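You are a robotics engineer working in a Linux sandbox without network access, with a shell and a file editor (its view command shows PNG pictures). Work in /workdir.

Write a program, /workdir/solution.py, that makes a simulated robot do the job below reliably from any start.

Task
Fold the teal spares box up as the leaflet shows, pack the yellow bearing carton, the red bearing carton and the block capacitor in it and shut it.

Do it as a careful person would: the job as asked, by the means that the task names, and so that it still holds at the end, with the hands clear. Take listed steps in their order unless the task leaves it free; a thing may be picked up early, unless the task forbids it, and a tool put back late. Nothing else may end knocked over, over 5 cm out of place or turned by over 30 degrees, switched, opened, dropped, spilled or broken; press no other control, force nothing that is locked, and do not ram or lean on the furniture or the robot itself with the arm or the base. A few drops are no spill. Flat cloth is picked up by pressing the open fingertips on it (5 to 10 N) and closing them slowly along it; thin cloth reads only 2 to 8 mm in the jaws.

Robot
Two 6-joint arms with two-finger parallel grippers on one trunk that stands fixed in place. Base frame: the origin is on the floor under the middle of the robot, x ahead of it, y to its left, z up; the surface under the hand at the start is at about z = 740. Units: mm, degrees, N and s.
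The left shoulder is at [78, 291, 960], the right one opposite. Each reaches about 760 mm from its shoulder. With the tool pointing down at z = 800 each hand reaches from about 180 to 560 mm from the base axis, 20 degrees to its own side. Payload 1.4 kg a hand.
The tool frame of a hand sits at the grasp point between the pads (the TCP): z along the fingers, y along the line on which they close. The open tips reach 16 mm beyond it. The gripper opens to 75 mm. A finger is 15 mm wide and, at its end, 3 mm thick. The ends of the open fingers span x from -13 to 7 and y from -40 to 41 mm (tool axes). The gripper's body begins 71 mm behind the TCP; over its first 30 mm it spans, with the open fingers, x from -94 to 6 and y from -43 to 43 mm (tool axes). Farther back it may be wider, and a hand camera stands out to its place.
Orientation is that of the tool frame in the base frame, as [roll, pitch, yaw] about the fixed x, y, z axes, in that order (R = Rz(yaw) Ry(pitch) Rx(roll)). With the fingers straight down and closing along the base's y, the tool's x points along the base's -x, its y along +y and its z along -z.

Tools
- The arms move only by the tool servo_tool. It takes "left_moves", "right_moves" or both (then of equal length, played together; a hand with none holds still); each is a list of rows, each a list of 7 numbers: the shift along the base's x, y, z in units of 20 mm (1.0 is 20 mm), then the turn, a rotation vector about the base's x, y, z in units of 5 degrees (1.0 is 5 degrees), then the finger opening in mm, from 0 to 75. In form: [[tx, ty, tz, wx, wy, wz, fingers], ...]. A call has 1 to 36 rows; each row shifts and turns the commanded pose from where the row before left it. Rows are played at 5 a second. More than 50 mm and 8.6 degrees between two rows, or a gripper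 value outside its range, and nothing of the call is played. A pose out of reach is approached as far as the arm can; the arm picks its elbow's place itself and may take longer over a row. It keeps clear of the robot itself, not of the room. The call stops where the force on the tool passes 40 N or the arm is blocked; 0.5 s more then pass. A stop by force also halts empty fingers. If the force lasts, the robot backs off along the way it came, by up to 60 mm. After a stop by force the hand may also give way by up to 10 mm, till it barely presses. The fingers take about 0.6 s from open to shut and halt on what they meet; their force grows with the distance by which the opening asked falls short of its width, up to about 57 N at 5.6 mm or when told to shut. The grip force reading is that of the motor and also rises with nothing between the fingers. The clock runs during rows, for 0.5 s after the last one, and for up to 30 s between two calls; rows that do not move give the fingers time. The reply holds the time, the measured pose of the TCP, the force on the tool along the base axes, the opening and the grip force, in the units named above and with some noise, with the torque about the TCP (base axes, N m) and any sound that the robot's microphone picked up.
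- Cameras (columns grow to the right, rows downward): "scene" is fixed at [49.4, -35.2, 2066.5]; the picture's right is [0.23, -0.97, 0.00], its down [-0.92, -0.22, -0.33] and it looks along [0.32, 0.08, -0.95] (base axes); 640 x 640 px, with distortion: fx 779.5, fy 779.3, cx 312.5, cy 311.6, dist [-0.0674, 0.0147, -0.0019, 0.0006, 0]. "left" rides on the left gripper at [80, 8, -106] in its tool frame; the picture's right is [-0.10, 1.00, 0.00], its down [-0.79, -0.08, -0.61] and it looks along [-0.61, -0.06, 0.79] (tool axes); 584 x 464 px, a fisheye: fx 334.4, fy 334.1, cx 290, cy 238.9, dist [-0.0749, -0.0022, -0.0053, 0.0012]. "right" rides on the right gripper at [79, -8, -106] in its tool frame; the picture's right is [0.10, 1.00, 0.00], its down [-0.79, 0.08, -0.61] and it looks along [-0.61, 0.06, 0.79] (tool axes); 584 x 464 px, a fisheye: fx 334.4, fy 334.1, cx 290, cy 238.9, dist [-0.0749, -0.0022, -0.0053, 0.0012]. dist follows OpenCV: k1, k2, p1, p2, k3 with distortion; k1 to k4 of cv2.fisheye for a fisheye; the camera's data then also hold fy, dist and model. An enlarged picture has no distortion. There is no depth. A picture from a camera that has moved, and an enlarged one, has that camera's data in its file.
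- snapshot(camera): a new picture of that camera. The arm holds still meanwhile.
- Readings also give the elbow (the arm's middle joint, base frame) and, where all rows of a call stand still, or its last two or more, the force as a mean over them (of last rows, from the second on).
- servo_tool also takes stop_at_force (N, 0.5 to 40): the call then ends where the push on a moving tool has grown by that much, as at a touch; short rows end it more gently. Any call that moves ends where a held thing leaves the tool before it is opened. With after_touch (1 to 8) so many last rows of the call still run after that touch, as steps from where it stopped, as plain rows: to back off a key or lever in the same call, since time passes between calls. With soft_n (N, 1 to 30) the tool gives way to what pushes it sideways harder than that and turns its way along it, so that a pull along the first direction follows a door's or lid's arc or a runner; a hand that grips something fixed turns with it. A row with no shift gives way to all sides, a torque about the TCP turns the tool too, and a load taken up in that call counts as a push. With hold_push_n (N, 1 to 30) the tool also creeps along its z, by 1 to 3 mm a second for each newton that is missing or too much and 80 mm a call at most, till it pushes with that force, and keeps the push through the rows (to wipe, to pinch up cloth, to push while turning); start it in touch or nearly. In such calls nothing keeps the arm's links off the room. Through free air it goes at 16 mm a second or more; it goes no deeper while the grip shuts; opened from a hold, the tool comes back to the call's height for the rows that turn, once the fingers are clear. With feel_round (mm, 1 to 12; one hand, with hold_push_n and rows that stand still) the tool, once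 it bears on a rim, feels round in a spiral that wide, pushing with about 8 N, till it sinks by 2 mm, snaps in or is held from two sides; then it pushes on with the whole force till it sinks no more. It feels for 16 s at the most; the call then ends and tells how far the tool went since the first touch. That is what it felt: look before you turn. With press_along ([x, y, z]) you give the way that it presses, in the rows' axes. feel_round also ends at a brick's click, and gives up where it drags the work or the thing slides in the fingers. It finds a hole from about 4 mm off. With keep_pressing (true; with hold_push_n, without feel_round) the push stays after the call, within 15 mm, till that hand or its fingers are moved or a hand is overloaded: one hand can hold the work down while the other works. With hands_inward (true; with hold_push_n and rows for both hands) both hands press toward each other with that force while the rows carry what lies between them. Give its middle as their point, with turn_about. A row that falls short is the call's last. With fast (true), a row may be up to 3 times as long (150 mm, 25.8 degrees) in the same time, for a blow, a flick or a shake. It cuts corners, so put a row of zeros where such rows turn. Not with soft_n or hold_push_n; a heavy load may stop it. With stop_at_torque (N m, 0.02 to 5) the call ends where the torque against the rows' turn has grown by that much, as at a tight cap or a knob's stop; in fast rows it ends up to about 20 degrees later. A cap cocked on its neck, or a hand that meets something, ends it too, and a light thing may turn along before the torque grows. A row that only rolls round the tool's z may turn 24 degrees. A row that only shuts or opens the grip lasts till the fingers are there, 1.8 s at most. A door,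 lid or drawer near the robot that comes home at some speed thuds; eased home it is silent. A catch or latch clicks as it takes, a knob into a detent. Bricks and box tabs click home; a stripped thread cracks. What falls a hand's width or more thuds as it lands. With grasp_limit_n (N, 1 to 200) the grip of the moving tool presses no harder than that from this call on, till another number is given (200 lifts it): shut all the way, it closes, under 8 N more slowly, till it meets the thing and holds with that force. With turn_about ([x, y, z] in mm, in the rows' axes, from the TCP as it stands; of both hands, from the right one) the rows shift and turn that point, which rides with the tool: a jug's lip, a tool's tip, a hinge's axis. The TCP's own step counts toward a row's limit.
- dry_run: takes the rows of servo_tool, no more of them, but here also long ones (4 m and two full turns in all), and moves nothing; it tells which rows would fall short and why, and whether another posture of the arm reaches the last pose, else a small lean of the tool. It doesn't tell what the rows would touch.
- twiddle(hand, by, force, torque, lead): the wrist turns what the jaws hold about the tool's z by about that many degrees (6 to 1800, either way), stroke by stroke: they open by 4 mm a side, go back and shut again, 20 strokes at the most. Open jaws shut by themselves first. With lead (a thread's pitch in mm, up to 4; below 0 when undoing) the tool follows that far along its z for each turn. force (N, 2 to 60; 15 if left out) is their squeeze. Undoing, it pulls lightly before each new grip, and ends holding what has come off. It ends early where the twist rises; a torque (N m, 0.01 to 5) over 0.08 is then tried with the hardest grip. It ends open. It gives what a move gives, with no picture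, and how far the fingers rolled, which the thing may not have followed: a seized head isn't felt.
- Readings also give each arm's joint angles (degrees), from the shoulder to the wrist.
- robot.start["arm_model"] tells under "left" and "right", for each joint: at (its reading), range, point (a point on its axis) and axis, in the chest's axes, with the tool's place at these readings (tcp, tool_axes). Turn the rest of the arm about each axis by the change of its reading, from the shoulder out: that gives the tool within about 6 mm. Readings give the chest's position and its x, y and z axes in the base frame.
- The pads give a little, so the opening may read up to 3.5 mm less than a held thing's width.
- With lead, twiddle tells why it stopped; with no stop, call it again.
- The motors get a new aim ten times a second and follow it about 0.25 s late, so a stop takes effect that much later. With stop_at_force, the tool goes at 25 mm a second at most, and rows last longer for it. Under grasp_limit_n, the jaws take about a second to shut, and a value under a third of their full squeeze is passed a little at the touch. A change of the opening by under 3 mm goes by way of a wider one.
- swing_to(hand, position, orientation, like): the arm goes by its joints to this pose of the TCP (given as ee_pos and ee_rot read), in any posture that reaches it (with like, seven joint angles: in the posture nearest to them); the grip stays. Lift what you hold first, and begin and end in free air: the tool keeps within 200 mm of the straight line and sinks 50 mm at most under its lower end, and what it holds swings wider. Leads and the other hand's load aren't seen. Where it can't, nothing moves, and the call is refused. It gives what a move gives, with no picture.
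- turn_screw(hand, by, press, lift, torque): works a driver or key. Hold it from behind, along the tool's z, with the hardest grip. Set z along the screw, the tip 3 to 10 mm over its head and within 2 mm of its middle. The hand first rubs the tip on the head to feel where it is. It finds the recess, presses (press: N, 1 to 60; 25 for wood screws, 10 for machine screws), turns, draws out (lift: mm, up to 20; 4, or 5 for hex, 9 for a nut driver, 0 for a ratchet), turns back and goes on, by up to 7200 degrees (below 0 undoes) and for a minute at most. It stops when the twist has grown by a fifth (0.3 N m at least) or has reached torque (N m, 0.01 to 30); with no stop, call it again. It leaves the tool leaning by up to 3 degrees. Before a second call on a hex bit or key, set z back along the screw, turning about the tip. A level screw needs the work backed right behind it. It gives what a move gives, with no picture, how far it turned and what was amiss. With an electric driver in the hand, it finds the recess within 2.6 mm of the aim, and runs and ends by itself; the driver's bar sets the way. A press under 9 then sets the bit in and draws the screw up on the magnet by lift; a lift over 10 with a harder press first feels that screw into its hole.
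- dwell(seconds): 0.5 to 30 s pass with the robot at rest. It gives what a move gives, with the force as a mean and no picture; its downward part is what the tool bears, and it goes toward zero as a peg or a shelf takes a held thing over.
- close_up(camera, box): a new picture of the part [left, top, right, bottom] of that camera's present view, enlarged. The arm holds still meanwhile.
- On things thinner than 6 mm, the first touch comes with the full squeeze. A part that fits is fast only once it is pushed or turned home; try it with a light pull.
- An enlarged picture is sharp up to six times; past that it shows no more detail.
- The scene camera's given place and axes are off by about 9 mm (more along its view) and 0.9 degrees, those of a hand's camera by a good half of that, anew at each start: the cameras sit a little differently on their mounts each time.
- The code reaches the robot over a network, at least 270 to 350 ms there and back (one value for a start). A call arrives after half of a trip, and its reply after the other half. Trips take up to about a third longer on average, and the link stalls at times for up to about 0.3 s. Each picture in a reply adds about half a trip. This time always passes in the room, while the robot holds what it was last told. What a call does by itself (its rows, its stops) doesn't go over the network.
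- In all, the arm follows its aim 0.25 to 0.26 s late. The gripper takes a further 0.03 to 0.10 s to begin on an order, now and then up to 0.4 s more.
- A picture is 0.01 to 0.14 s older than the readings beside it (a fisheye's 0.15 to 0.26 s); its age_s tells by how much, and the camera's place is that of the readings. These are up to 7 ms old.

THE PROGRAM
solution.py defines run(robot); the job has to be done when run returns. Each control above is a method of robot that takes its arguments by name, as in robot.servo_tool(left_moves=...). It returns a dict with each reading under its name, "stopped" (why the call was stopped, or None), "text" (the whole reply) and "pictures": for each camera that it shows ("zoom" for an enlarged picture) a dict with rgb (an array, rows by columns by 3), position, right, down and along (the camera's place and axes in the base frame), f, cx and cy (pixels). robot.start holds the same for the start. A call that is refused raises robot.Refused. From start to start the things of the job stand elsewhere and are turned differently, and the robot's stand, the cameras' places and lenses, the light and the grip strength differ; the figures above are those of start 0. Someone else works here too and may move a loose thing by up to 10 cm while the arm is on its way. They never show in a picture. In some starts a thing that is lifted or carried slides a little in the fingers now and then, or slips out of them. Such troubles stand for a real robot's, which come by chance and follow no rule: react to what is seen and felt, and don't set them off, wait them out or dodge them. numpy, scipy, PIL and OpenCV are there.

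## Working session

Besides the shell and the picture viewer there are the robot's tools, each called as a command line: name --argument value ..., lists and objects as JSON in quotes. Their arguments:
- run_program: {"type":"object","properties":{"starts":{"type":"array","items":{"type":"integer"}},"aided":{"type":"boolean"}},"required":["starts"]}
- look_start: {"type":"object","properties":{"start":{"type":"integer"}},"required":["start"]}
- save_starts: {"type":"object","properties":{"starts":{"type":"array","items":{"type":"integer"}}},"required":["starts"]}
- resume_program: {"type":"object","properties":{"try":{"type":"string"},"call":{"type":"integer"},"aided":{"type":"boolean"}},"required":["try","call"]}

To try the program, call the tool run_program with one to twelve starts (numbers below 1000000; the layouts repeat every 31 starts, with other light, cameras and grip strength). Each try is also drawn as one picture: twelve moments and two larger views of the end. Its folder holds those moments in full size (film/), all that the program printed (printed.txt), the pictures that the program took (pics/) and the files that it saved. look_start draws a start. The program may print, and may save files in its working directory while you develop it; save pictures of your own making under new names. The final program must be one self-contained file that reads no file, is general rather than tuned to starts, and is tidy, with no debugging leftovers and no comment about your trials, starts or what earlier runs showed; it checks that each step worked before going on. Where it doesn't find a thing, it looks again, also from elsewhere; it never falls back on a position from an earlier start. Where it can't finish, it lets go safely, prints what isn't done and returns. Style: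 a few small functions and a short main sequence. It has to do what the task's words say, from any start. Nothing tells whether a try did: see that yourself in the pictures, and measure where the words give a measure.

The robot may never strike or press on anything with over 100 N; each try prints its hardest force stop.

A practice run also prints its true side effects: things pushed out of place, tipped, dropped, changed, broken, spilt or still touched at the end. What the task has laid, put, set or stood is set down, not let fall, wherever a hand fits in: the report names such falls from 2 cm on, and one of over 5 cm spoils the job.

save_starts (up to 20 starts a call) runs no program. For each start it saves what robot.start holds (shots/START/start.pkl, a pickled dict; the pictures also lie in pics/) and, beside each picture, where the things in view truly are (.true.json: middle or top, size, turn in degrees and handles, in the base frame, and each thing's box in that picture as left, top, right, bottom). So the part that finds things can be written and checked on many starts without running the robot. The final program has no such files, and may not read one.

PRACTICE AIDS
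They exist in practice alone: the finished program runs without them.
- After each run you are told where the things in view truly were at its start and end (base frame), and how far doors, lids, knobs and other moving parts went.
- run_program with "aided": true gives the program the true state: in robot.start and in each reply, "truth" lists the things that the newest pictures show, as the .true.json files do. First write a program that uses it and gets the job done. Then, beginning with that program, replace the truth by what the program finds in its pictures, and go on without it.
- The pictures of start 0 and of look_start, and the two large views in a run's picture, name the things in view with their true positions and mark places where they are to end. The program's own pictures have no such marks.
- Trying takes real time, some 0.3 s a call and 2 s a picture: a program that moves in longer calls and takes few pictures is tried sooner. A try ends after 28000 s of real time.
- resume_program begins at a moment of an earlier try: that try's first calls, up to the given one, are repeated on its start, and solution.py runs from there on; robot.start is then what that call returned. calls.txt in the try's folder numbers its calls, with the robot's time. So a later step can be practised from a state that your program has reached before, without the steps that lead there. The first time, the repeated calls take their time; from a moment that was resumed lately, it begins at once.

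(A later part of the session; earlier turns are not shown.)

```bash
cd /workdir; cat src/e_items.py
```

```text
# ---------------------------------------------------------------- the things to pack

# A thing's size, its slot on the box's floor and a test of its colour, given as shares of the table's.
# Its place is x, y, its heading and the face that it lies on: 0 for flat, 1 or 2 for on edge.
Item = namedtuple("Item", "size slot colour")
ITEMS = {
    "yellow bearing carton": Item((40, 40, 17), (-17, -30), lambda r, g, b: (b < 0.74 * r) & (g > 0.72 * r) & (r > 0.3)),
    "red bearing carton": Item((43, 43, 17), (-17, 30), lambda r, g, b: (g < 0.72 * r) & (r > 0.25)),
    "block capacitor": Item((47, 32, 20), (37, 0), lambda r, g, b: (b > 1.15 * r) & (g < 1.6 * r) & (r < 0.55))}
CUBOID = np.array(list(np.ndindex(2, 2, 2))) - [0.5, 0.5, 0]
FINE = np.stack(np.meshgrid(np.arange(60, 850, 1.5), np.arange(-580, 580, 1.5), [TABLE], indexing="ij"), -1)[:, :, 0]
# Where the left hand looks round from: x, y, the height, the camera's heading and the pitch. The right one mirrors it.
LOOKOUTS = [(330, 290, 160, 180, 0), (460, 160, 160, 200, 15), (260, 210, 160, 180, -10), (540, 310, 160, 180, 30),
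            (500, 260, 160, 220, 15), (500, 360, 160, 140, 15), (420, 410, 160, 120, 0), (300, 260, 160, 220, 15),
            (330, 150, 90, 52, 28), (330, 270, 90, 76, 20), (300, 240, 90, 262, 10), (340, -60, 90, 35, 30)]
PARKING = [(x, y) for x in range(300, 571, 30) for y in range(-390, 391, 30)]
ELBOW_ROOM = 40
CHEST = 190  # nearer than this, the robot's chest overhangs a thing
PLAY = [(22, 0, 0), (-22, 0, 0), (0, 22, 0), (0, -22, 0)]
LOW, HIGH = 32, 68  # how high things are carried over the table, and over the box's walls


def size_on(item, face):
    return np.roll(item.size, int(face))


def centroid(outline):
    moments = cv2.moments(outline)
    return np.array([moments["m10"], moments["m01"]]) / moments["m00"]


def match_outline(blob, size, origin):
    """How well a block of a size, seen from origin, can cover a blob on the table's plane, and at what place."""
    def shadow(place):
        corners = carry(on_table(place), CUBOID * size) - origin
        return cv2.convexHull((origin + corners * (TABLE - origin[2]) / corners[:, 2:])[:, :2].astype("f4"))

    place, matches = np.r_[centroid(blob), 0], []
    for place[2] in range(0, 180, 3):
        place[:2] += centroid(blob) - centroid(shadow(place))
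        common = cv2.intersectConvexConvex(blob, shadow(place))[0]
        matches.append((common / (cv2.contourArea(blob) + cv2.contourArea(shadow(place)) - common), *place))
    return max(matches)


def find_item(view, eye, item, fallen=False):
    """The best match for a thing in a picture, as a quality and a place; it lies print up unless it has fallen."""
    rgb = cv2.GaussianBlur(view.picture["rgb"].astype("f4"), (0, 0), 0.7)
    coloured = item.colour(*np.moveaxis(rgb / view.table, -1, 0))
    pixels = project(view.picture, eye, FINE)
    mask = cv2.morphologyEx((sample(coloured * view.lit, pixels) > 0.5).astype("u1"), cv2.MORPH_CLOSE, np.ones((5, 5)))
    mask = cv2.morphologyEx(mask, cv2.MORPH_OPEN, np.ones((3, 3)))
    blue = sample(rgb[..., 2], pixels)
    backdrop = sample((view.card | (view.teal < -0.1)) & ~coloured, pixels)
    matches = [(0, 0, 0, 0, 0)]
    for contour in cv2.findContours(mask, cv2.RETR_LIST, cv2.CHAIN_APPROX_SIMPLE)[0]:
        hull = cv2.convexHull(contour)
        whole = (hull > 0).all() and (hull < np.subtract(mask.shape[::-1], 1)).all()
        if whole and 400 < cv2.contourArea(hull) < 3000 and min(cv2.minAreaRect(hull)[1]) > 14:
            inside = cv2.fillConvexPoly(np.zeros_like(mask), hull, 1)
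            around = cv2.dilate(inside, np.ones((15, 15))) > cv2.dilate(inside, np.ones((5, 5)))
            dark, bright = np.percentile(blue[cv2.erode(inside, np.ones((7, 7))) > 0], [15, 95])
            blank = bright <= 1.6 * dark + min(dark, 10)
            if min(backdrop[around].mean(), mask[inside > 0].mean()) > 0.55 + 0.2 * blank and (fallen or not blank):
                blob = FINE[hull[:, 0, 1], hull[:, 0, 0], :2].astype("f4")
                for face in range(3 if fallen else 1):
                    quality, *place = match_outline(blob, size_on(item, face), eye[:3, 3])
                    matches.append((quality - 0.06 * (blank or face > 0), *place, face))
    return max(matches)


def spot_item(cell, name, hand):
    """Bring a thing's place up to date from a hand's camera; False if it does not show."""
    view = cell.picture(hand)
    quality, *place = find_item(view, cell.box.eye(cell.arms[hand], view), ITEMS[name], name in cell.fallen)
    cell.robot.say("   spot", name, hand, 100 * quality, np.array(place), cell.robot.item(name))  #dbg
    if quality > 0.7:
        cell.items[name] = np.array(place)
    return quality > 0.7


def place_of(cell, name):
    """Where a thing lies; if that is not known, both hands look round for it."""
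    if name in cell.items or any(spot_item(cell, name, hand) for hand in HANDS):
        return cell.items[name]
    for x, y, height, camera, pitch in LOOKOUTS:
        for hand, sign in zip(HANDS, (1, -1)):
            cell.send(hand, Way(aim((x, min(sign * y, WALL - 125), TABLE + height), sign * camera, pitch), OPEN))
            if spot_item(cell, name, hand):
                return cell.items[name]
    raise Trouble(f"the {name} was not found")


def find_items(cell):
    """Note the things that show plainly in the first pictures."""
    views = [(view, cell.box.eye(cell.arms[camera], view) if camera in HANDS else camera_pose(view.picture))
             for camera, view in cell.first_views().items()]
    for name, item in ITEMS.items():
        quality, *place = max(find_item(view, eye, item) for view, eye in views)
        cell.robot.say("   first", name, 100 * quality, np.array(place), cell.robot.item(name))  #dbg
        if quality > 0.78:
            cell.items[name] = np.array(place)


def worth(margin):
    """What a margin of comfort counts: a lack of it much, plenty of it nothing more."""
    return np.minimum(np.minimum(8 * margin - 70, margin), 30)


def gripping(point, camera, pitch):
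    return aim(np.add(point, UP * (3.5 + 6.3 * abs(np.sin(np.radians(pitch))))), camera, pitch)


def locate(cell, name, hand, grip):
    """Look for a thing from above a grip, then from higher up, where glare falls elsewhere, then everywhere."""
    for pose in (shift(UP * 62) @ grip, shift(UP * 100) @ grip @ shift([30, 30, 0])):
        cell.send(hand, Way(pose, OPEN))
        if spot_item(cell, name, hand):
            return
    del cell.items[name]
    place_of(cell, name)
    cell.send(hand, Way(shift(UP * 62) @ grip, OPEN))


def others(cell, name):
    return np.reshape([place for other, place in cell.items.items() if other != name], (-1, 4))


def finger_room(walls, way):
    """How far some points of the card are from the wedge that a hand's fingers span."""
    x, y, z = carry(np.linalg.inv(way.pose), walls).T
    return np.max([x - 6, 0.9 * z - 6.5 - x, np.abs(y) - way.width / 2 + 0.3 * z], 0).min(initial=999)


def best_grip(cell, name, hand, pitch):
    """The merit and the way point of the best grip on a thing, for a hand at a pitch; at full stretch it may be askew."""
    x, y, angle, face = place_of(cell, name)
    walls, size, options = standing(cell.box.shape), size_on(ITEMS[name], face), []
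    for quarter, skew in product(range(4), (0, -18, 18) if pitch > 50 else (0,)):
        grip = gripping((x, y, TABLE), angle + 90 * quarter + skew, pitch)
        way = Way(grip, OPEN if gap(walls, grip[:3, 3]) > 70 else max(size[1 - quarter % 2], 30) + 16)
        room = min(gap(others(cell, name), carry(grip, (-4, side * way.width / 2, 0))) - 38 for side in (1, -1))
        merit = worth(comfort(hand, [grip, shift(UP * 80) @ grip], x, y).min()) + 2 * min(room, 2 * finger_room(walls, way) - 8, 0)
        merit -= np.linalg.norm(turn_between(cell.arms[hand].pose, grip)) / 15 + abs(skew)
        options.append((merit + 25 * (quarter % 2) * (size[0] > size[1] > 30), way))
    return max(options, key=lambda option: option[0])


def pick(cell, name, hand, pitch):
    """Look at a thing from near by till it is where it was expected, then grip it."""
    for _ in range(4):
        before, grip = cell.items[name], best_grip(cell, name, hand, pitch)[1].pose
        locate(cell, name, hand, grip)
        merit, way = best_grip(cell, name, hand, pitch)
        if merit < -50 and np.linalg.norm((cell.items[name] - before)[:2]) > 25:
            break
        if np.linalg.norm((way.pose - grip)[:3, 3]) < 18 and np.linalg.norm(turn_between(grip, way.pose)) < 25:
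            cell.move({hand: [raised(way, 50), raised(way, 26)]}, step=14)
            cell.move({hand: [way]}, wait=1)
            cell.move({hand: [way._replace(width=0)]}, wait=5, grip=30)
            across = size_on(ITEMS[name], cell.items[name][3])[:2]
            if not across.min() - 7 < cell.arms[hand].width < across.max() + 3:
                break
            return
    raise Trouble(f"the {name} was not gripped")


def set_down(cell, name, hand, drop):
    """Carry the held thing low to a pose of the hand, lower it till it rests and let go."""
    arm, walls, frame = cell.arms[hand], standing(cell.box.shape), cell.box.frame
    width, face = arm.width, cell.items.pop(name)[3]
    ways = route(hand, arm.way, Way(shift(UP * (TABLE + LOW - drop[2, 3])) @ drop, 0), TABLE + LOW)
    cell.move({hand: [raised(way, np.interp(gap(walls, way.pose[:3, 3]), [75, 120], [HIGH - LOW, 0])) for way in ways]}, step=30, wait=1, grip=30)
    if panel_at(carry(np.linalg.inv(frame), drop[:3, 3])) == NAMES.index("floor"):
        with suppress(Trouble):
            drop = cell.sight(hand) @ np.linalg.inv(frame) @ drop
    way = Way(drop, 0)
    cell.move({hand: [raised(way, 18)]}, step=12, grip=30)
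    cell.move({hand: [way, way._replace(push=np.r_[-3 * UP, 0, 0, 0])]}, step=4, wait=2, grip=30)
    if arm.width < width - 8:
        raise Trouble(f"the {name} slipped out of the fingers")
    cell.items[name] = np.r_[drop[:2, 3], np.degrees(np.arctan2(drop[1, 1], drop[0, 1])), face]
    way = way._replace(width=width + 13)
    cell.move({hand: [way, way, way, raised(way, 25), raised(way, 62)]}, step=12)
    locate(cell, name, hand, drop)


def plan_move(cell, name, drops, pitches):
    """The merit, hand, pitch and pose for the best of some drops, each a merit, a point and the camera's heading by hand."""
    options = []
    for hand in HANDS:
        for pitch in pitches:
            poses = np.array([gripping(point, cameras[hand], pitch) for _, point, cameras in drops])
            from_other = np.abs(poses[:, 1, 3] - SHOULDERS[other_hand(hand)][1]) - 160
            merits = worth(np.minimum(comfort(hand, poses), from_other)) + [merit for merit, _, _ in drops]
            options.append((merits.max() + best_grip(cell, name, hand, pitch)[0] - abs(pitch) / 3, hand, pitch, poses[merits.argmax()]))
    return max(options, key=lambda option: option[0])


def move_item(cell, name, plan):
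    """Pick a thing up and set it down; if that is cut short while it is held, lower it where it is."""
    merit, hand, pitch, drop = plan
    cell.robot.say("move", name, hand, pitch, merit, drop[:3, 3])  #dbg
    pick(cell, name, hand, pitch)
    arm, width = cell.arms[hand], cell.arms[hand].width
    try:
        set_down(cell, name, hand, drop)
    except Trouble:
        cell.fallen.add(name)
        if abs(arm.width - width) < 5:
            cell.move({hand: [raised(Way(arm.pose, 0), TABLE + 2 - arm.pose[2, 3])]}, wait=2, grip=30)
        raise


def spare_reach(point):
    """By how much a point lies within easy reach of an arm."""
    return min(540 - gap(np.array(list(SHOULDERS.values())), point), point[0] - CHEST)


def draw_out(cell, name):
    """Reach in under the robot's chest with a slanting hand and pull a thing out, then look where it has got to."""
    x, y, _ = cell.items.pop(name)
    hand = HANDS[int(y < 0)]
    inside, outside = (Way(gripping((far, y, TABLE + 2), 180, -35), OPEN) for far in (max(x - 15, 130), CHEST + 30))
    cell.send(hand, raised(outside, 62))
    for ways in ([outside, inside, inside], [inside._replace(width=0)] * 6, [raised(outside, 3)._replace(width=0)]):
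        with suppress(Trouble):
            cell.move({hand: ways}, grip=30)
    cell.move({hand: [outside] * 4 + [raised(outside, 62)]}, step=12)
    if place_of(cell, name)[0] < CHEST:
        raise Trouble(f"the {name} lies out of reach")


def parking_merit(cell, name, swept, point):
    """How free a point is of the blank's way, the leaflet and the other things, and how well a hand reaches it."""
    room = min(gap(swept, point), leaflet_gap(np.r_[point, TABLE]), gap(others(cell, name), point) - 25)
    return min(room - ELBOW_ROOM, spare_reach(point) / 2, 25)


def park(cell, name, swept):
    """Put a thing where it is out of the way and in easy reach."""
    if place_of(cell, name)[0] < CHEST:
        draw_out(cell, name)
    drops = []
    for point in PARKING:
        cameras = {hand: np.degrees(np.arctan2(*(shoulder[:2] - point)[::-1])) for hand, shoulder in SHOULDERS.items()}
        merit = 2 * parking_merit(cell, name, swept, point) - np.linalg.norm(place_of(cell, name)[:2] - point) / 15
        drops.append((merit, (*point, TABLE), cameras))
    move_item(cell, name, plan_move(cell, name, drops, (-24, -12, 0, 15, 28, 40, 48, 52)))


def clear_way(cell, places):
    """Park the things that lie where the blank goes on its way to some places, or too far off to be packed from there."""
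    def in_the_way(name):
        point = place_of(cell, name)
        return gap(swept, point) < ELBOW_ROOM or spare_reach(point) < 0

    legs = [slide_path(*leg)[::2] for leg in zip([cell.box.place, *places], places)]
    swept = swept_by(np.concatenate(legs + [places + play for play in PLAY]))
    for name in [name for name in ITEMS if in_the_way(name)]:
        persist(cell, lambda: park(cell, name, swept), lambda: not in_the_way(name), tries=7)


def packed(cell, name):
    """Whether a thing lies in the box, clear of where the flap and the wings go."""
    if name in cell.fallen:
        look_down(cell, "left")
    place = place_of(cell, name)
    corners = carry(np.linalg.inv(cell.box.frame) @ on_table(place), CUBOID * size_on(ITEMS[name], place[3]))
    return -52 < corners[:, 0].min() and corners[:, 0].max() < 74 and np.abs(corners[:, 1]).max() < 70


def put_in(cell, name):
    """Put a thing in the box, by way of a better place if it lies awkwardly."""
    def plan():
        cameras = {"left": cell.box.shape[2] + 180, "right": cell.box.shape[2]}
        pitches = (0, 10, 22) if name in cell.fallen else (10, 22)
        return plan_move(cell, name, [(0, carry(cell.box.frame, (*ITEMS[name].slot, CARD)), cameras)], pitches)

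    if spare_reach(place_of(cell, name)) < 0 or plan()[0] < -60:
        park(cell, name, swept_by([cell.box.place]))
    move_item(cell, name, plan())
```

```bash
cd /workdir; cat src/f_main.py; cat dev_drop.py; cat tmp/drops.py
```

```text
# ---------------------------------------------------------------- the job

# Where the box has to lie for the arms to reach their work: x, y and the heading of the lid.
STATIONS = np.array([[390.0, -60, -45], [362, -28, -25], [360, 45, -82], [360, 85, -82]])
# How far a panel is bent, for how many seconds and with what force, the angle that it should keep, the least that will do,
# and how much farther it is bent if it falls short. The flap has to stay springy, as its friction keeps the lid shut.
Bend = namedtuple("Bend", "goal seconds force rest least more")
SIDE, WING, FLAP = Bend(147, 16, 13, 87, 83, 0), Bend(170, 0, 6, 96, 89, 0), Bend(105, 0, 4.5, 60, 58, 4)
# For each panel: the station, the hand, its camera's side and its pitches for nipping and for pushing, and the other
# hand's hold, which is a spot and a posture.
FLAPS = {
    "right side": (0, "right", -90, 0, -30, ((0, 10), -120, 0, 22, 180), SIDE),
    "left side": (1, "left", 90, 3, 0, ((0, -30), 0, 0, 14, -120), SIDE),
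    "left wing": (3, "right", 90, 0, -30, ((200, -30), 150, 0, 24, 195), WING),
    "right wing": (3, "right", -90, -5, -30, ((200, 10), -100, 0, 28, 180), WING),
    "flap": (3, "right", -90, 5, 0, ((140, 0), 120, 0, 22, 180), FLAP)}
# For each ear: the hand, its camera's side and the other hand's hold.
EARS = {
    "left back ear": ("right", 0, ((-150, 0), -120, 0, 0, 0)),
    "right back ear": ("right", 180, ((-150, 0), -90, 0, 12, 180)),
    "left front ear": ("left", 0, ((160, 0), -150, 0, 0, 0)),
    "right front ear": ("left", 180, ((220, 0), -150, 0, 0, 0))}


def bring(cell, station):
    """Have the box lie at a station; while its front is still flat, nothing may lie in its way."""
    def there():
        miss = cell.box.place - STATIONS[station]
        return np.linalg.norm(miss[:2]) < 20 and abs(wrap(miss[2])) < 6

    def seen_there():
        survey(cell, min(HANDS, key=lambda hand: np.linalg.norm((cell.arms[hand].pose - cell.box.frame)[:3, 3])))
        return there()

    if cell.clicks < 2:
        clear_way(cell, STATIONS[station:3])
    if not there():
        move = drag if max(cell.box.angle(f"{side} side") for side in HANDS) > 60 else slide
        persist(cell, lambda: move(cell, STATIONS[station]), seen_there, tries=16)


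def seen_angle(cell, hand, name):
    survey(cell, hand)
    return cell.box.angle(name)


def find(cell, _):
    find_box(cell)
    find_items(cell)


def fold_flap(cell, name):
    station, hand, camera, nip_pitch, pitch, hold, bend = FLAPS[name]
    goal = bend.goal

    def loosen():
        bring(cell, station)
        nip(cell, name, hand, camera, nip_pitch)

    def fold():
        nonlocal goal
        if cell.box.angle(name) < 20:
            persist(cell, loosen, lambda: seen_angle(cell, hand, name) > 6.5, tries=10)
        elif cell.box.angle(name) > bend.least - 12:
            goal += bend.more
        bring(cell, station)
        push_over(cell, (name, hand, camera, pitch), hold, goal, bend.seconds, bend.force, bend.rest)

    persist(cell, fold, lambda: seen_angle(cell, hand, name) > bend.least, tries=5)


def fold_ear(cell, name):
    def fold():
        bring(cell, 2)
        turn_ear(cell, name, *EARS[name])

    persist(cell, fold, lambda: seen_angle(cell, EARS[name][0], name) > 78)


def fold_wall(cell, name):
    def fold():
        bring(cell, 2)
        if sum(map(cell.box.angle, STRIP)) < 6:
            nip(cell, "inner wall", "left", 90, 0, lean=32)
        fold_front(cell, (name, "left", 90, -15), ((40, 0), -120, 0, 22, -60))

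    def locked():
        if cell.clicks >= 2:
            cell.box.guesses.clear()
        survey(cell, "left")
        return cell.clicks >= 2

    persist(cell, fold, locked)


def pack(cell, name):
    def put():
        bring(cell, 3)
        put_in(cell, name)

    persist(cell, put, lambda: packed(cell, name), tries=5)


def shut(cell, _):
    def close():
        wall, lid = cell.box.angle("back wall"), cell.box.angle("lid")
        if wall < 20:
            bring(cell, 3)
        back, clamp = Section(cell, "back wall", "right", -90, 20), Section(cell, "front wall", "left", 90, -24)
        if lid < 30:
            lower_lid(back, clamp)
        elif wall + lid < 145:
            lower_sprung_lid(back, clamp)
        front = Section(cell, "back wall", "left", -90, -10)
        tuck_flap(back, front, AJAR if lid < 30 else AJAR + 5)
        press_lid(front)

    def stays_shut():
        cell.send("left", Section(cell, "front wall", "left", 0, 30).finger(0, (90, 30), 0, OPEN))
        cell.robot.dwell(seconds=8)
        survey(cell, "left")
        return cell.box.angle("back wall") + cell.box.angle("lid") > 175 and cell.box.angle("flap") > 72

    cell.box.guesses = likely_angles("back wall")
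    persist(cell, close, stays_shut)


STEPS = [("find", find, "box"), ("fold", fold_flap, "right side"), ("fold", fold_flap, "left side"),
         *[("fold", fold_ear, name) for name in EARS], ("fold", fold_wall, "front wall"),
         *[("fold", fold_flap, name) for name in ("left wing", "right wing", "flap")],
         *[("pack", pack, name) for name in ITEMS], ("shut", shut, "lid")]


def run(robot):
    cell = Cell(robot)
    for number, (_, step, name) in enumerate(STEPS):
        cell.box.guesses += likely_angles(name)
        try:
            step(cell, name)
        except (Trouble, Stuck) as trouble:
            print(f"Stopped, as {trouble}. Not done:", ", ".join(f"{verb} the {name}" for verb, _, name in STEPS[number:]))
            break
    with recovering(cell):
        withdraw(cell)
        cell.travel(**HOMES)
import sys; sys.path.insert(0,'/workdir')
from spy import *
exec(open('/workdir/tmp/drops.py').read())
def run(robot):
    s,c=begin(robot,f'/workdir/runs/061_start{start_no()}/ck_flap.pkl')
    real=core.set_down
    def dropping(cell,name,hand,drop):
        todo=DROPS.get(name.split()[0])
        if not todo: return real(cell,name,hand,drop)
        u,v,yaw=todo.pop(0); arm=cell.arms[hand]; del cell.items[name]
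        pose=turn(UP*yaw)@drop; pose[:3,3]=carry(cell.box.frame,(u,v,HIGH))
        cell.move({hand:route(hand,arm.way,Way(pose,0),TABLE+HIGH)},step=30,wait=1,grip=30)
        cell.move({hand:[Way(pose,60)]},wait=3)
        s.say('DROPPED',name,u,v,s.item(name))
        raise Trouble('induced')
    core.set_down=dropping; core.LOOKOUTS=LOOKOUTS[:3]; per=core.persist; core.persist=lambda c,a,k,tries=4:per(c,a,k,min(tries,3))
    for _,fn,n in STEPS[11:14]:
        try: fn(c,n)
        except (Trouble,Stuck) as e: s.say('GAVE UP',n,e)
        s.film(110); s.check(n.split()[0])
    if SHUT: job(s,after='block_capacitor')
DROPS={'yellow':[(-60,-10,10)],'red':[(-10,70,20)],'block':[(45,-48,30)]}; SHUT=True
```

```bash
cd /workdir; cat src/c_cell.py
```

```text
# ---------------------------------------------------------------- moving and looking

CRUISE = TABLE + 85
LEAFLET = (570, -30)  # the hands keep out of the table's far left part beyond this corner, where the leaflet stands
WALL = 465  # the room's wall may stand this far to the left
HOMES = {"left": Way(aim((330, 290, CRUISE + 60), 180), OPEN), "right": Way(aim((330, -290, CRUISE + 60), 180), OPEN)}


def other_hand(hand):
    return HANDS[hand == "left"]


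def leaflet_gap(points, free=0.0):
    """How far points are from where the leaflet may stand; up to x = free it is known not to."""
    return np.maximum(max(free, LEAFLET[0]) + 0.3 * (points[..., 2] - TABLE) - points[..., 0], LEAFLET[1] - points[..., 1])


def trunk_gap(points):
    """How far the balls of an arm stay from the robot's chest and shoulders."""
    x, y, z = np.moveaxis(points, -1, 0)
    gaps = np.minimum(np.maximum(x - 165, z - 868), np.maximum(np.hypot(x - 60, np.abs(y) - 300) - 66, z - 1050))
    return (gaps - BALLS[:, 4]).min(-1)


def comfort(hand, poses, x=0.0, y=0.0):
    """How far, in about mm, an arm stays from its joints' limits, the trunk, the wall and the leaflet at each pose.

    A thing that lies at x, y shows that there is room round it.
    """
    points = balls(hand, solve(hand, np.asarray(poses)))
    gaps = np.minimum(max(WALL, y + 90) - points[..., 1], leaflet_gap(points, (x + 45) * (y > LEAFLET[1]))) - BALLS[:, 4]
    return np.min([2 * joint_margins(hand, poses), trunk_gap(points), gaps.min(-1)], 0)


def route(hand, start, end, height):
    """Way points from one free pose to another; where they lie apart, above a height and round the leaflet."""
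    if np.linalg.norm((end.pose - start.pose)[:2, 3]) < 12 and np.linalg.norm(turn_between(start.pose, end.pose)) < 12:
        return line(start, end, 25)
    first, last = (shift(UP * max(height - way.pose[2, 3], 0)) @ way.pose for way in (start, end))
    joints = solve(hand, np.array([first, last]), 17)
    count = int(max(np.linalg.norm((last - first)[:3, 3]) / 40, np.linalg.norm(np.ptp(joints, axis=0)[3:]) / 8)) + 1
    ways = [Way(first, start.width)]
    for share in np.arange(1, count + 1) / count:
        pose = chain(hand, joints[0] + share * (joints[1] - joints[0]))[6]
        x, y, z = blend(first, last, share)[:3, 3]
        pose[:3, 3] = x if share == 1 else min(x, LEAFLET[0] - 55 + 1.5 * max(LEAFLET[1] - 30 - y, 0)), y, z
        ways.append(Way(pose, end.width))
    return line(start, ways[0], 25) + ways[1:] + line(ways[-1], end, 20)


def side_by_side(routes):
    """The way points of the hands as pairs; a hand that is done waits."""
    length = max(map(len, routes.values()))
    return [{hand: ways[min(step, len(ways) - 1)] for hand, ways in routes.items()} for step in range(length)]


class Cell:
    """The robot and what it knows of the box."""

    def __init__(self, robot):
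        self.robot = robot
        self.arms = {hand: Arm(hand, robot.start) for hand in HANDS}
        self.gains = {camera: colour_gains(picture) for camera, picture in robot.start["pictures"].items()}
        self.box = Tracker(self.arms)
        self.cruise = dict.fromkeys(HANDS, CRUISE)
        self.shunned = set()
        self.holder = None
        self.items = {}
        self.fallen = set()
        self.clicks = 0
        self.trouble = None

    def play(self, routes, grip=200):
        """Play the hands' way points together."""
        rows = {hand: [] for hand in routes}
        for ways in side_by_side(routes):
            parts = {hand: self.arms[hand].rows(way) for hand, way in ways.items()}
            for hand, part in parts.items():
                rows[hand] += part + [[0] * 6 + part[0][6:]] * (max(map(len, parts.values())) - len(part))
        for first in range(0, max(map(len, rows.values())), 36):
            moves = {hand + "_moves": part[first:first + 36] for hand, part in rows.items()}
            reply = self.robot.servo_tool(**moves, grasp_limit_n=grip)
            for arm in self.arms.values():
                arm.read(reply)
            self.robot.played(self, routes, first + 36 >= max(map(len, rows.values())))  #dbg
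            self.clicks += reply["text"].count("click")
            if reply["stopped"]:
                for arm in self.arms.values():
                    arm.restart()
                raise Trouble("a move was stopped: " + reply["stopped"])
            if "hand out of reach" in reply["text"]:
                for arm in self.arms.values():
                    if np.linalg.norm((arm.way.pose - arm.pose)[:3, 3]) > 15:
                        arm.restart()
                    arm.adrift = True
                self.robot.say(reply["text"][reply["text"].index("hand out of reach") - 30:][:200])  #dbg
                raise Trouble("a hand could not get where it should")

    def move(self, plans, step=6.0, wait=0, grip=200):
        """Move hands in step through way points, by so many mm a row; a holding hand leans against the other's push."""
        if self.holder and self.holder not in plans:
            hold, (ways,) = self.arms[self.holder].way, plans.values()
            plans = {**plans, self.holder: [hold._replace(push=np.r_[-way.push[:2] / 2, hold.push[2:]]) for way in ways]}
        routes = {hand: [self.arms[hand].way] for hand in plans}
        for goals in side_by_side(plans):
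            count = max(steps_between(routes[hand][-1], goal, step) for hand, goal in goals.items())
            for hand, goal in goals.items():
                routes[hand] += between(routes[hand][-1], goal, count)
        self.play({hand: ways[1:] + ways[-1:] * wait for hand, ways in routes.items()}, grip)

    def settle(self, arm):
        """In free air, make the robot's command a known one again by naming it outright."""
        arm.restart()
        angles = Rotation.from_matrix(arm.command[:3, :3]).as_euler("xyz", degrees=True)
        with suppress(self.robot.Refused):
            arm.read(self.robot.swing_to(hand=arm.name, position=arm.command[:3, 3].tolist(), orientation=angles.tolist()))
            arm.adrift = False

    def room(self, stages):
        """The routes for stages of goals, and how near the arms come to each other on them."""
        now = {hand: arm.way for hand, arm in self.arms.items()}
        plans, passed = [], []
        for goals in stages:
            plans.append({hand: route(hand, now[hand], goal, self.cruise[hand]) for hand, goal in goals.items()})
            for ways in side_by_side(plans[-1]):
                now.update(ways)
                joints = np.array([solve(hand, now[hand].pose) for hand in HANDS])
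                passed += [joints, joints - [arm.offsets for arm in self.arms.values()]]
        return clearance(*np.moveaxis(passed, 1, 0)).min(), plans

    def travel(self, **goals):
        """Take free hands to poses in free air, together or in turn, as keeps the arms apart."""
        for hand in goals:
            if self.arms[hand].adrift:
                self.settle(self.arms[hand])
        turns = [{hand: goal} for hand, goal in goals.items()]
        choices = [[goals], turns, turns[::-1]]
        if len(goals) == 2:
            choices += [[{hand: HOMES[hand]}] + order for hand, order in zip(goals, (turns[::-1], turns))]
        options = []
        for stages in choices:
            options.append(self.room(stages))
            if options[-1][0] > 22:
                break
        for routes in max(options, key=lambda option: option[0])[1]:
            self.play({hand: ways + ways[-1:] for hand, ways in routes.items()})

    def send(self, hand, goal):
        """Take one hand to a pose and the other out of its way."""
        self.travel(**{hand: goal, other_hand(hand): HOMES[other_hand(hand)]})

    def picture(self, camera):
        reply = self.robot.snapshot(camera=camera)
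        self.clicks += reply["text"].count("click")
        return View(balanced(reply["pictures"][camera], self.gains[camera]))

    def first_views(self):
        return {camera: View(balanced(picture, self.gains[camera])) for camera, picture in self.robot.start["pictures"].items()}

    def look(self, hand):
        """Bring the box's shape up to date from a hand's camera."""
        view = self.picture(hand)
        self.robot.looking(self, hand, view)  #dbg
        self.box.update(self.arms[hand], view)
        self.robot.looked(self, hand)  #dbg

    def sight(self, hand):
        """The box's frame as a hand finds it now; it has to be about where it was expected."""
        expected = self.box.place
        self.look(hand)
        if np.linalg.norm((self.box.place - expected) * [1, 1, 2.6]) > 40:
            raise Trouble("the box is not where it was")
        return self.box.frame


def way_in(frame, pose, width, force=(0, 0, 0), finger=0.0):
    """A way point from a pose and force in a frame, both meant for a point so far along the jaws."""
    pose, force = frame @ pose, frame[:3, :3] @ force
    return Way(pose @ shift([0, -finger, 0]), width, np.r_[force, np.cross(pose[:3, 1] * finger, force)])


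def overlooking(hand, point):
    """The way point of an open hand at a point, with its camera toward its shoulder."""
    x, y, _ = SHOULDERS[hand] - point
    return Way(aim(point, np.degrees(np.arctan2(y, x)), np.interp(np.hypot(x, y), [420, 600], [0, 28])), OPEN)


def shifted(way, vector):
    return Way(shift(vector) @ way.pose, way.width)


def raised(way, height):
    return shifted(way, UP * height)


def press_down(cell, goals):
    """Lower hands gently on to what lies under them and build up their push."""
    cell.move({hand: [raised(way, 9)] for hand, way in goals.items()}, step=16)
    cell.move({hand: [raised(way, 0), way._replace(push=way.push / 6), way] for hand, way in goals.items()}, step=3.5)


def let_go(cell, hands, height):
    """Ease the hands' push off where they stand, and lift them."""
    plans, cell.holder = {}, None
    for hand in hands:
        arm = cell.arms[hand]
        eased = raised(arm.way, 0)
        eased.pose[:2, 3] = arm.pose[:2, 3]
        plans[hand] = [eased, raised(eased, 6), raised(eased, height)]
    cell.move(plans, step=18)


def lifting_off(arm, height):
    eased = Way(arm.pose, min(arm.width + 12, OPEN))
    return [eased._replace(width=arm.way.width), eased, eased, raised(eased, max(height - eased.pose[2, 3], 0))]


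def withdraw(cell):
    """Let go of whatever the hands touch, and lift them straight up."""
    cell.holder = None
    for hands in (HANDS, HANDS[:1], HANDS[1:], HANDS):
        with suppress(Trouble):
            cell.move({hand: lifting_off(cell.arms[hand], cell.cruise[hand]) for hand in hands}, step=10)
            if hands == HANDS:
                return


@contextmanager
def recovering(cell):
    """Go on after something that fails, with both hands withdrawn."""
    try:
        yield
    except Trouble as trouble:
        cell.robot.say("TROUBLE", trouble, getattr(cell.box, "last", ""))  #dbg
        cell.robot.film()  #dbg
        cell.trouble = trouble
        withdraw(cell)


def persist(cell, action, check, tries=4):
    """Repeat an action till a check shows that it has worked."""
    for _ in range(tries):
        cell.trouble = Trouble("it did not come out as it should")
        with recovering(cell):
            action()
        with recovering(cell):
            if check():
                return
        cell.robot.say("AGAIN") if tries < 10 else 0  #dbg
    raise Stuck(cell.trouble)


def look_down(cell, hand):
    cell.send(hand, overlooking(hand, carry(cell.box.frame, (-20, 0, 215))))
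    cell.look(hand)


def survey(cell, hand):
    """Look at the box from where a hand is, or else from high above it with either hand."""
    with suppress(Trouble):
        return cell.look(hand)
    cell.robot.say("SURVEY", cell.box.last)  #dbg
    with suppress(Trouble):
        return look_down(cell, hand)
    return look_down(cell, other_hand(hand))


def sweep(cell, hand, ways, stride):
    """Lead a hand along an arc, a stride ahead of where it has got to, and push harder when it falls behind."""
    def progress():
        return np.argmin([np.linalg.norm((way.pose - cell.arms[hand].pose)[:3, 3]) for way in ways])

    last, done, effort = len(ways) - 1, progress(), 1.0
    for _ in range(last // stride + 12):
        target = min(done + stride, last)
        middle = ways[(done + target + 1) // 2]
        push = middle.push * min(effort, 22 / np.linalg.norm(middle.push[:3]))
        cell.move({hand: [middle._replace(push=push), ways[target]._replace(push=push)]}, step=9)
        done = progress()
        cell.robot.say("   sweep", target, done, effort)  #dbg
        if done > target + 70:
            raise Trouble("a finger slipped off a panel")
        if done >= last - 3 or (done >= last - 7 and effort > 1.15):
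            return
        effort = np.clip(effort + (target - done - 1) / (3 * stride), 0.8, 2.6)
    raise Trouble("a panel would not bend far enough")


def learn_mount(cell, hand):
    """Learn a camera's place on its hand from the fingers, seen alike against two parts of the blank."""
    arm, seen = cell.arms[hand], []
    for spot in ((0, 0), (12, 12), (-12, -12), (-30, 0), (30, 0), (0, 25), (0, -25), (170, 0), (190, 0)):
        with recovering(cell):
            cell.send(hand, overlooking(hand, carry(cell.box.frame, (*spot, 55))))
        zoom = balanced(cell.robot.close_up(camera=hand, box=[130, 95, 460, 390])["pictures"]["zoom"], cell.gains[hand])
        ends = [find_finger_end(zoom, pixel) for pixel in project(zoom, arm.lens, FINGER_ENDS)]
        cell.robot.say("ends", hand, ends)  #dbg
        if any(end is None for end in ends):
            view = cell.picture(hand)
            cell.box.expect_place(search_box([(view, cell.box.eye(arm, view))], cell.box.shape, np.arange(-180, 180, 4)))
            continue
        for earlier in seen:
            if np.abs(earlier - ends).max() < 1.3:
                arm.mount = fit_mount(zoom, arm.lens, (earlier + ends) / 2)
                return
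        seen.append(np.array(ends))
    raise Trouble("the fingers were not seen against the blank")


def find_box(cell):
    """Find the flat blank in the first pictures, then with each hand from near by."""
    views = [(view, camera_pose(view.picture)) for view in cell.first_views().values()]
    cell.box.expect_place(search_box(views, cell.box.shape, np.arange(-180, 180, 4)))
    for hand in HANDS:
        learn_mount(cell, hand)
        survey(cell, hand)


# ---------------------------------------------------------------- sliding the blank

PRESS_SPOTS = [(0, 0), (-45, 0), (-150, 0), (-150, 45), (-150, -45), (95, 0), (170, 0), (225, 0),
               (0, 100), (0, -100), (-95, 100), (-95, -100), (92, 100), (92, -100)]
TABLE_NEAR = 280


def swept_by(path):
    """The points of the table that the flat blank covers along a path."""
    points = np.r_[RIM_POINTS[::2], np.pad(PRESS_SPOTS, ((0, 0), (0, 1)))]
    return np.concatenate([carry(on_table(place), points) for place in path])


def slide_path(start, goal):
    """Places from a start to a goal, in a bow that keeps the lid's end from swinging out toward the leaflet."""
    goal = np.r_[goal[:2], start[2] + wrap(goal[2] - start[2])]
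    straight = np.linspace(start, goal, int(np.linalg.norm((goal - start) * [1, 1, 2.6]) / 10) + 2)
    bow = np.outer(np.sin(np.linspace(0, np.pi, len(straight))), [-0.55, -0.83, 0])
    known = swept_by([start, goal])[:, :2] + 6
    for depth in range(0, 200, 10):
        path = straight + depth * bow
        points = swept_by(path[::2])
        if (points[leaflet_gap(points) < 0, None, :2] < known).all(-1).any(-1).all() or path[:, 0].min() < 290:
            break
    return path


def pressing(hand, path, spot, force=14.0):
    """The poses and pushes of a hand that takes a spot of the blank along a path, leaning back where it is far."""
    track = np.array([carry(on_table(place), (*spot, CARD)) for place in path])
    reach, ahead = SHOULDERS[hand] - track, np.gradient(track, axis=0)
    leans = np.interp(np.hypot(reach[:, 0], reach[:, 1]), [400, 520], [0, 14])
    poses = [aim(point, 180, 0, lean, np.degrees(np.arctan2(y, x))) for point, lean, (x, y, _) in zip(track, leans, reach)]
    pushes = force * (0.62 * ahead / (np.linalg.norm(ahead, axis=1)[:, None] + 1e-9) - UP)
    return np.array(poses), np.pad(pushes, ((0, 0), (0, 3)))


def postures(arm, path, spot):
    """Along a path: whether a hand can press on a spot, and its commanded joints when lifted, in touch and pushing."""
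    poses, pushes = pressing(arm.name, path, spot)
    lifted, joints = shift(UP * (CRUISE - TABLE)) @ poses, solve(arm.name, poses)
    commands = np.array([solve(arm.name, lifted, 17), joints, joints + give(arm.name, joints, pushes)]) - arm.offsets
    usable = (joint_margins(arm.name, poses) > 10) & (joint_margins(arm.name, lifted) > -4) & (poses[:, 0, 3] > TABLE_NEAR)
    return usable & (trunk_gap(balls(arm.name, commands)).min(0) > 8), commands


def plan_stroke(cell, path):
    """How far along a path two hands can take the blank at best, and by which spots; those that have failed come last."""
    lefts, rights = ({spot: postures(arm, path, spot) for spot in PRESS_SPOTS} for arm in cell.arms.values())
    options = []
    for (left, (left_can, left_joints)), (right, (right_can, right_joints)) in product(lefts.items(), rights.items()):
        span = np.linalg.norm(np.subtract(left, right))
        if span > 165 and left_can[0] and right_can[0]:
            count = np.argmin(np.r_[left_can & right_can & (clearance(left_joints, right_joints).min(0) > 18), False])
            if count > 1 and clearance(left_joints[:2, None, 0], right_joints[:2, 0]).min() > 14:
                failed = len(cell.shunned & {*zip(HANDS, (left, right))})
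                options.append((-failed, count, min(span, 300) - abs(left[1]) - abs(right[1]), left, right))
    if not options:
        raise Trouble("the blank cannot be reached with both hands")
    _, count, _, *spots = max(options)
    return count, dict(zip(HANDS, spots))


def slide(cell, goal):
    """Take the flat blank one stroke toward a place by pressing on it with both hands."""
    start = cell.box.place
    path = slide_path(start, goal + [0, 0, np.clip(0.2 * wrap(goal[2] - start[2]), -8, 8)])
    count, spots = plan_stroke(cell, path)
    cell.shunned.update(spots.items())
    cell.robot.say("slide", start, path[count - 1], count, len(path), *spots.values())  #dbg
    cell.travel(**{hand: Way(shift(UP * 40) @ pressing(hand, path, spot)[0][0], 0) for hand, spot in spots.items()})
    landing, stroke = {}, {}
    for hand, spot in spots.items():
        cell.sight(hand)
        poses, pushes = pressing(hand, path[:count] + np.linspace(cell.box.place - start, [0, 0, 0], count), spot)
        landing[hand] = Way(poses[0], 0, pushes[0] * [0, 0, 1, 0, 0, 0])
        stroke[hand] = [Way(pose, 0, push) for pose, push in zip(poses, pushes)]
        stroke[hand] += stroke[hand][-1:] + [landing[hand]._replace(pose=poses[-1])]
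    press_down(cell, landing)
    cell.box.expect_place(path[count - 1])
    cell.move(stroke, step=8)
    cell.shunned.clear()
    let_go(cell, HANDS, 40)
```

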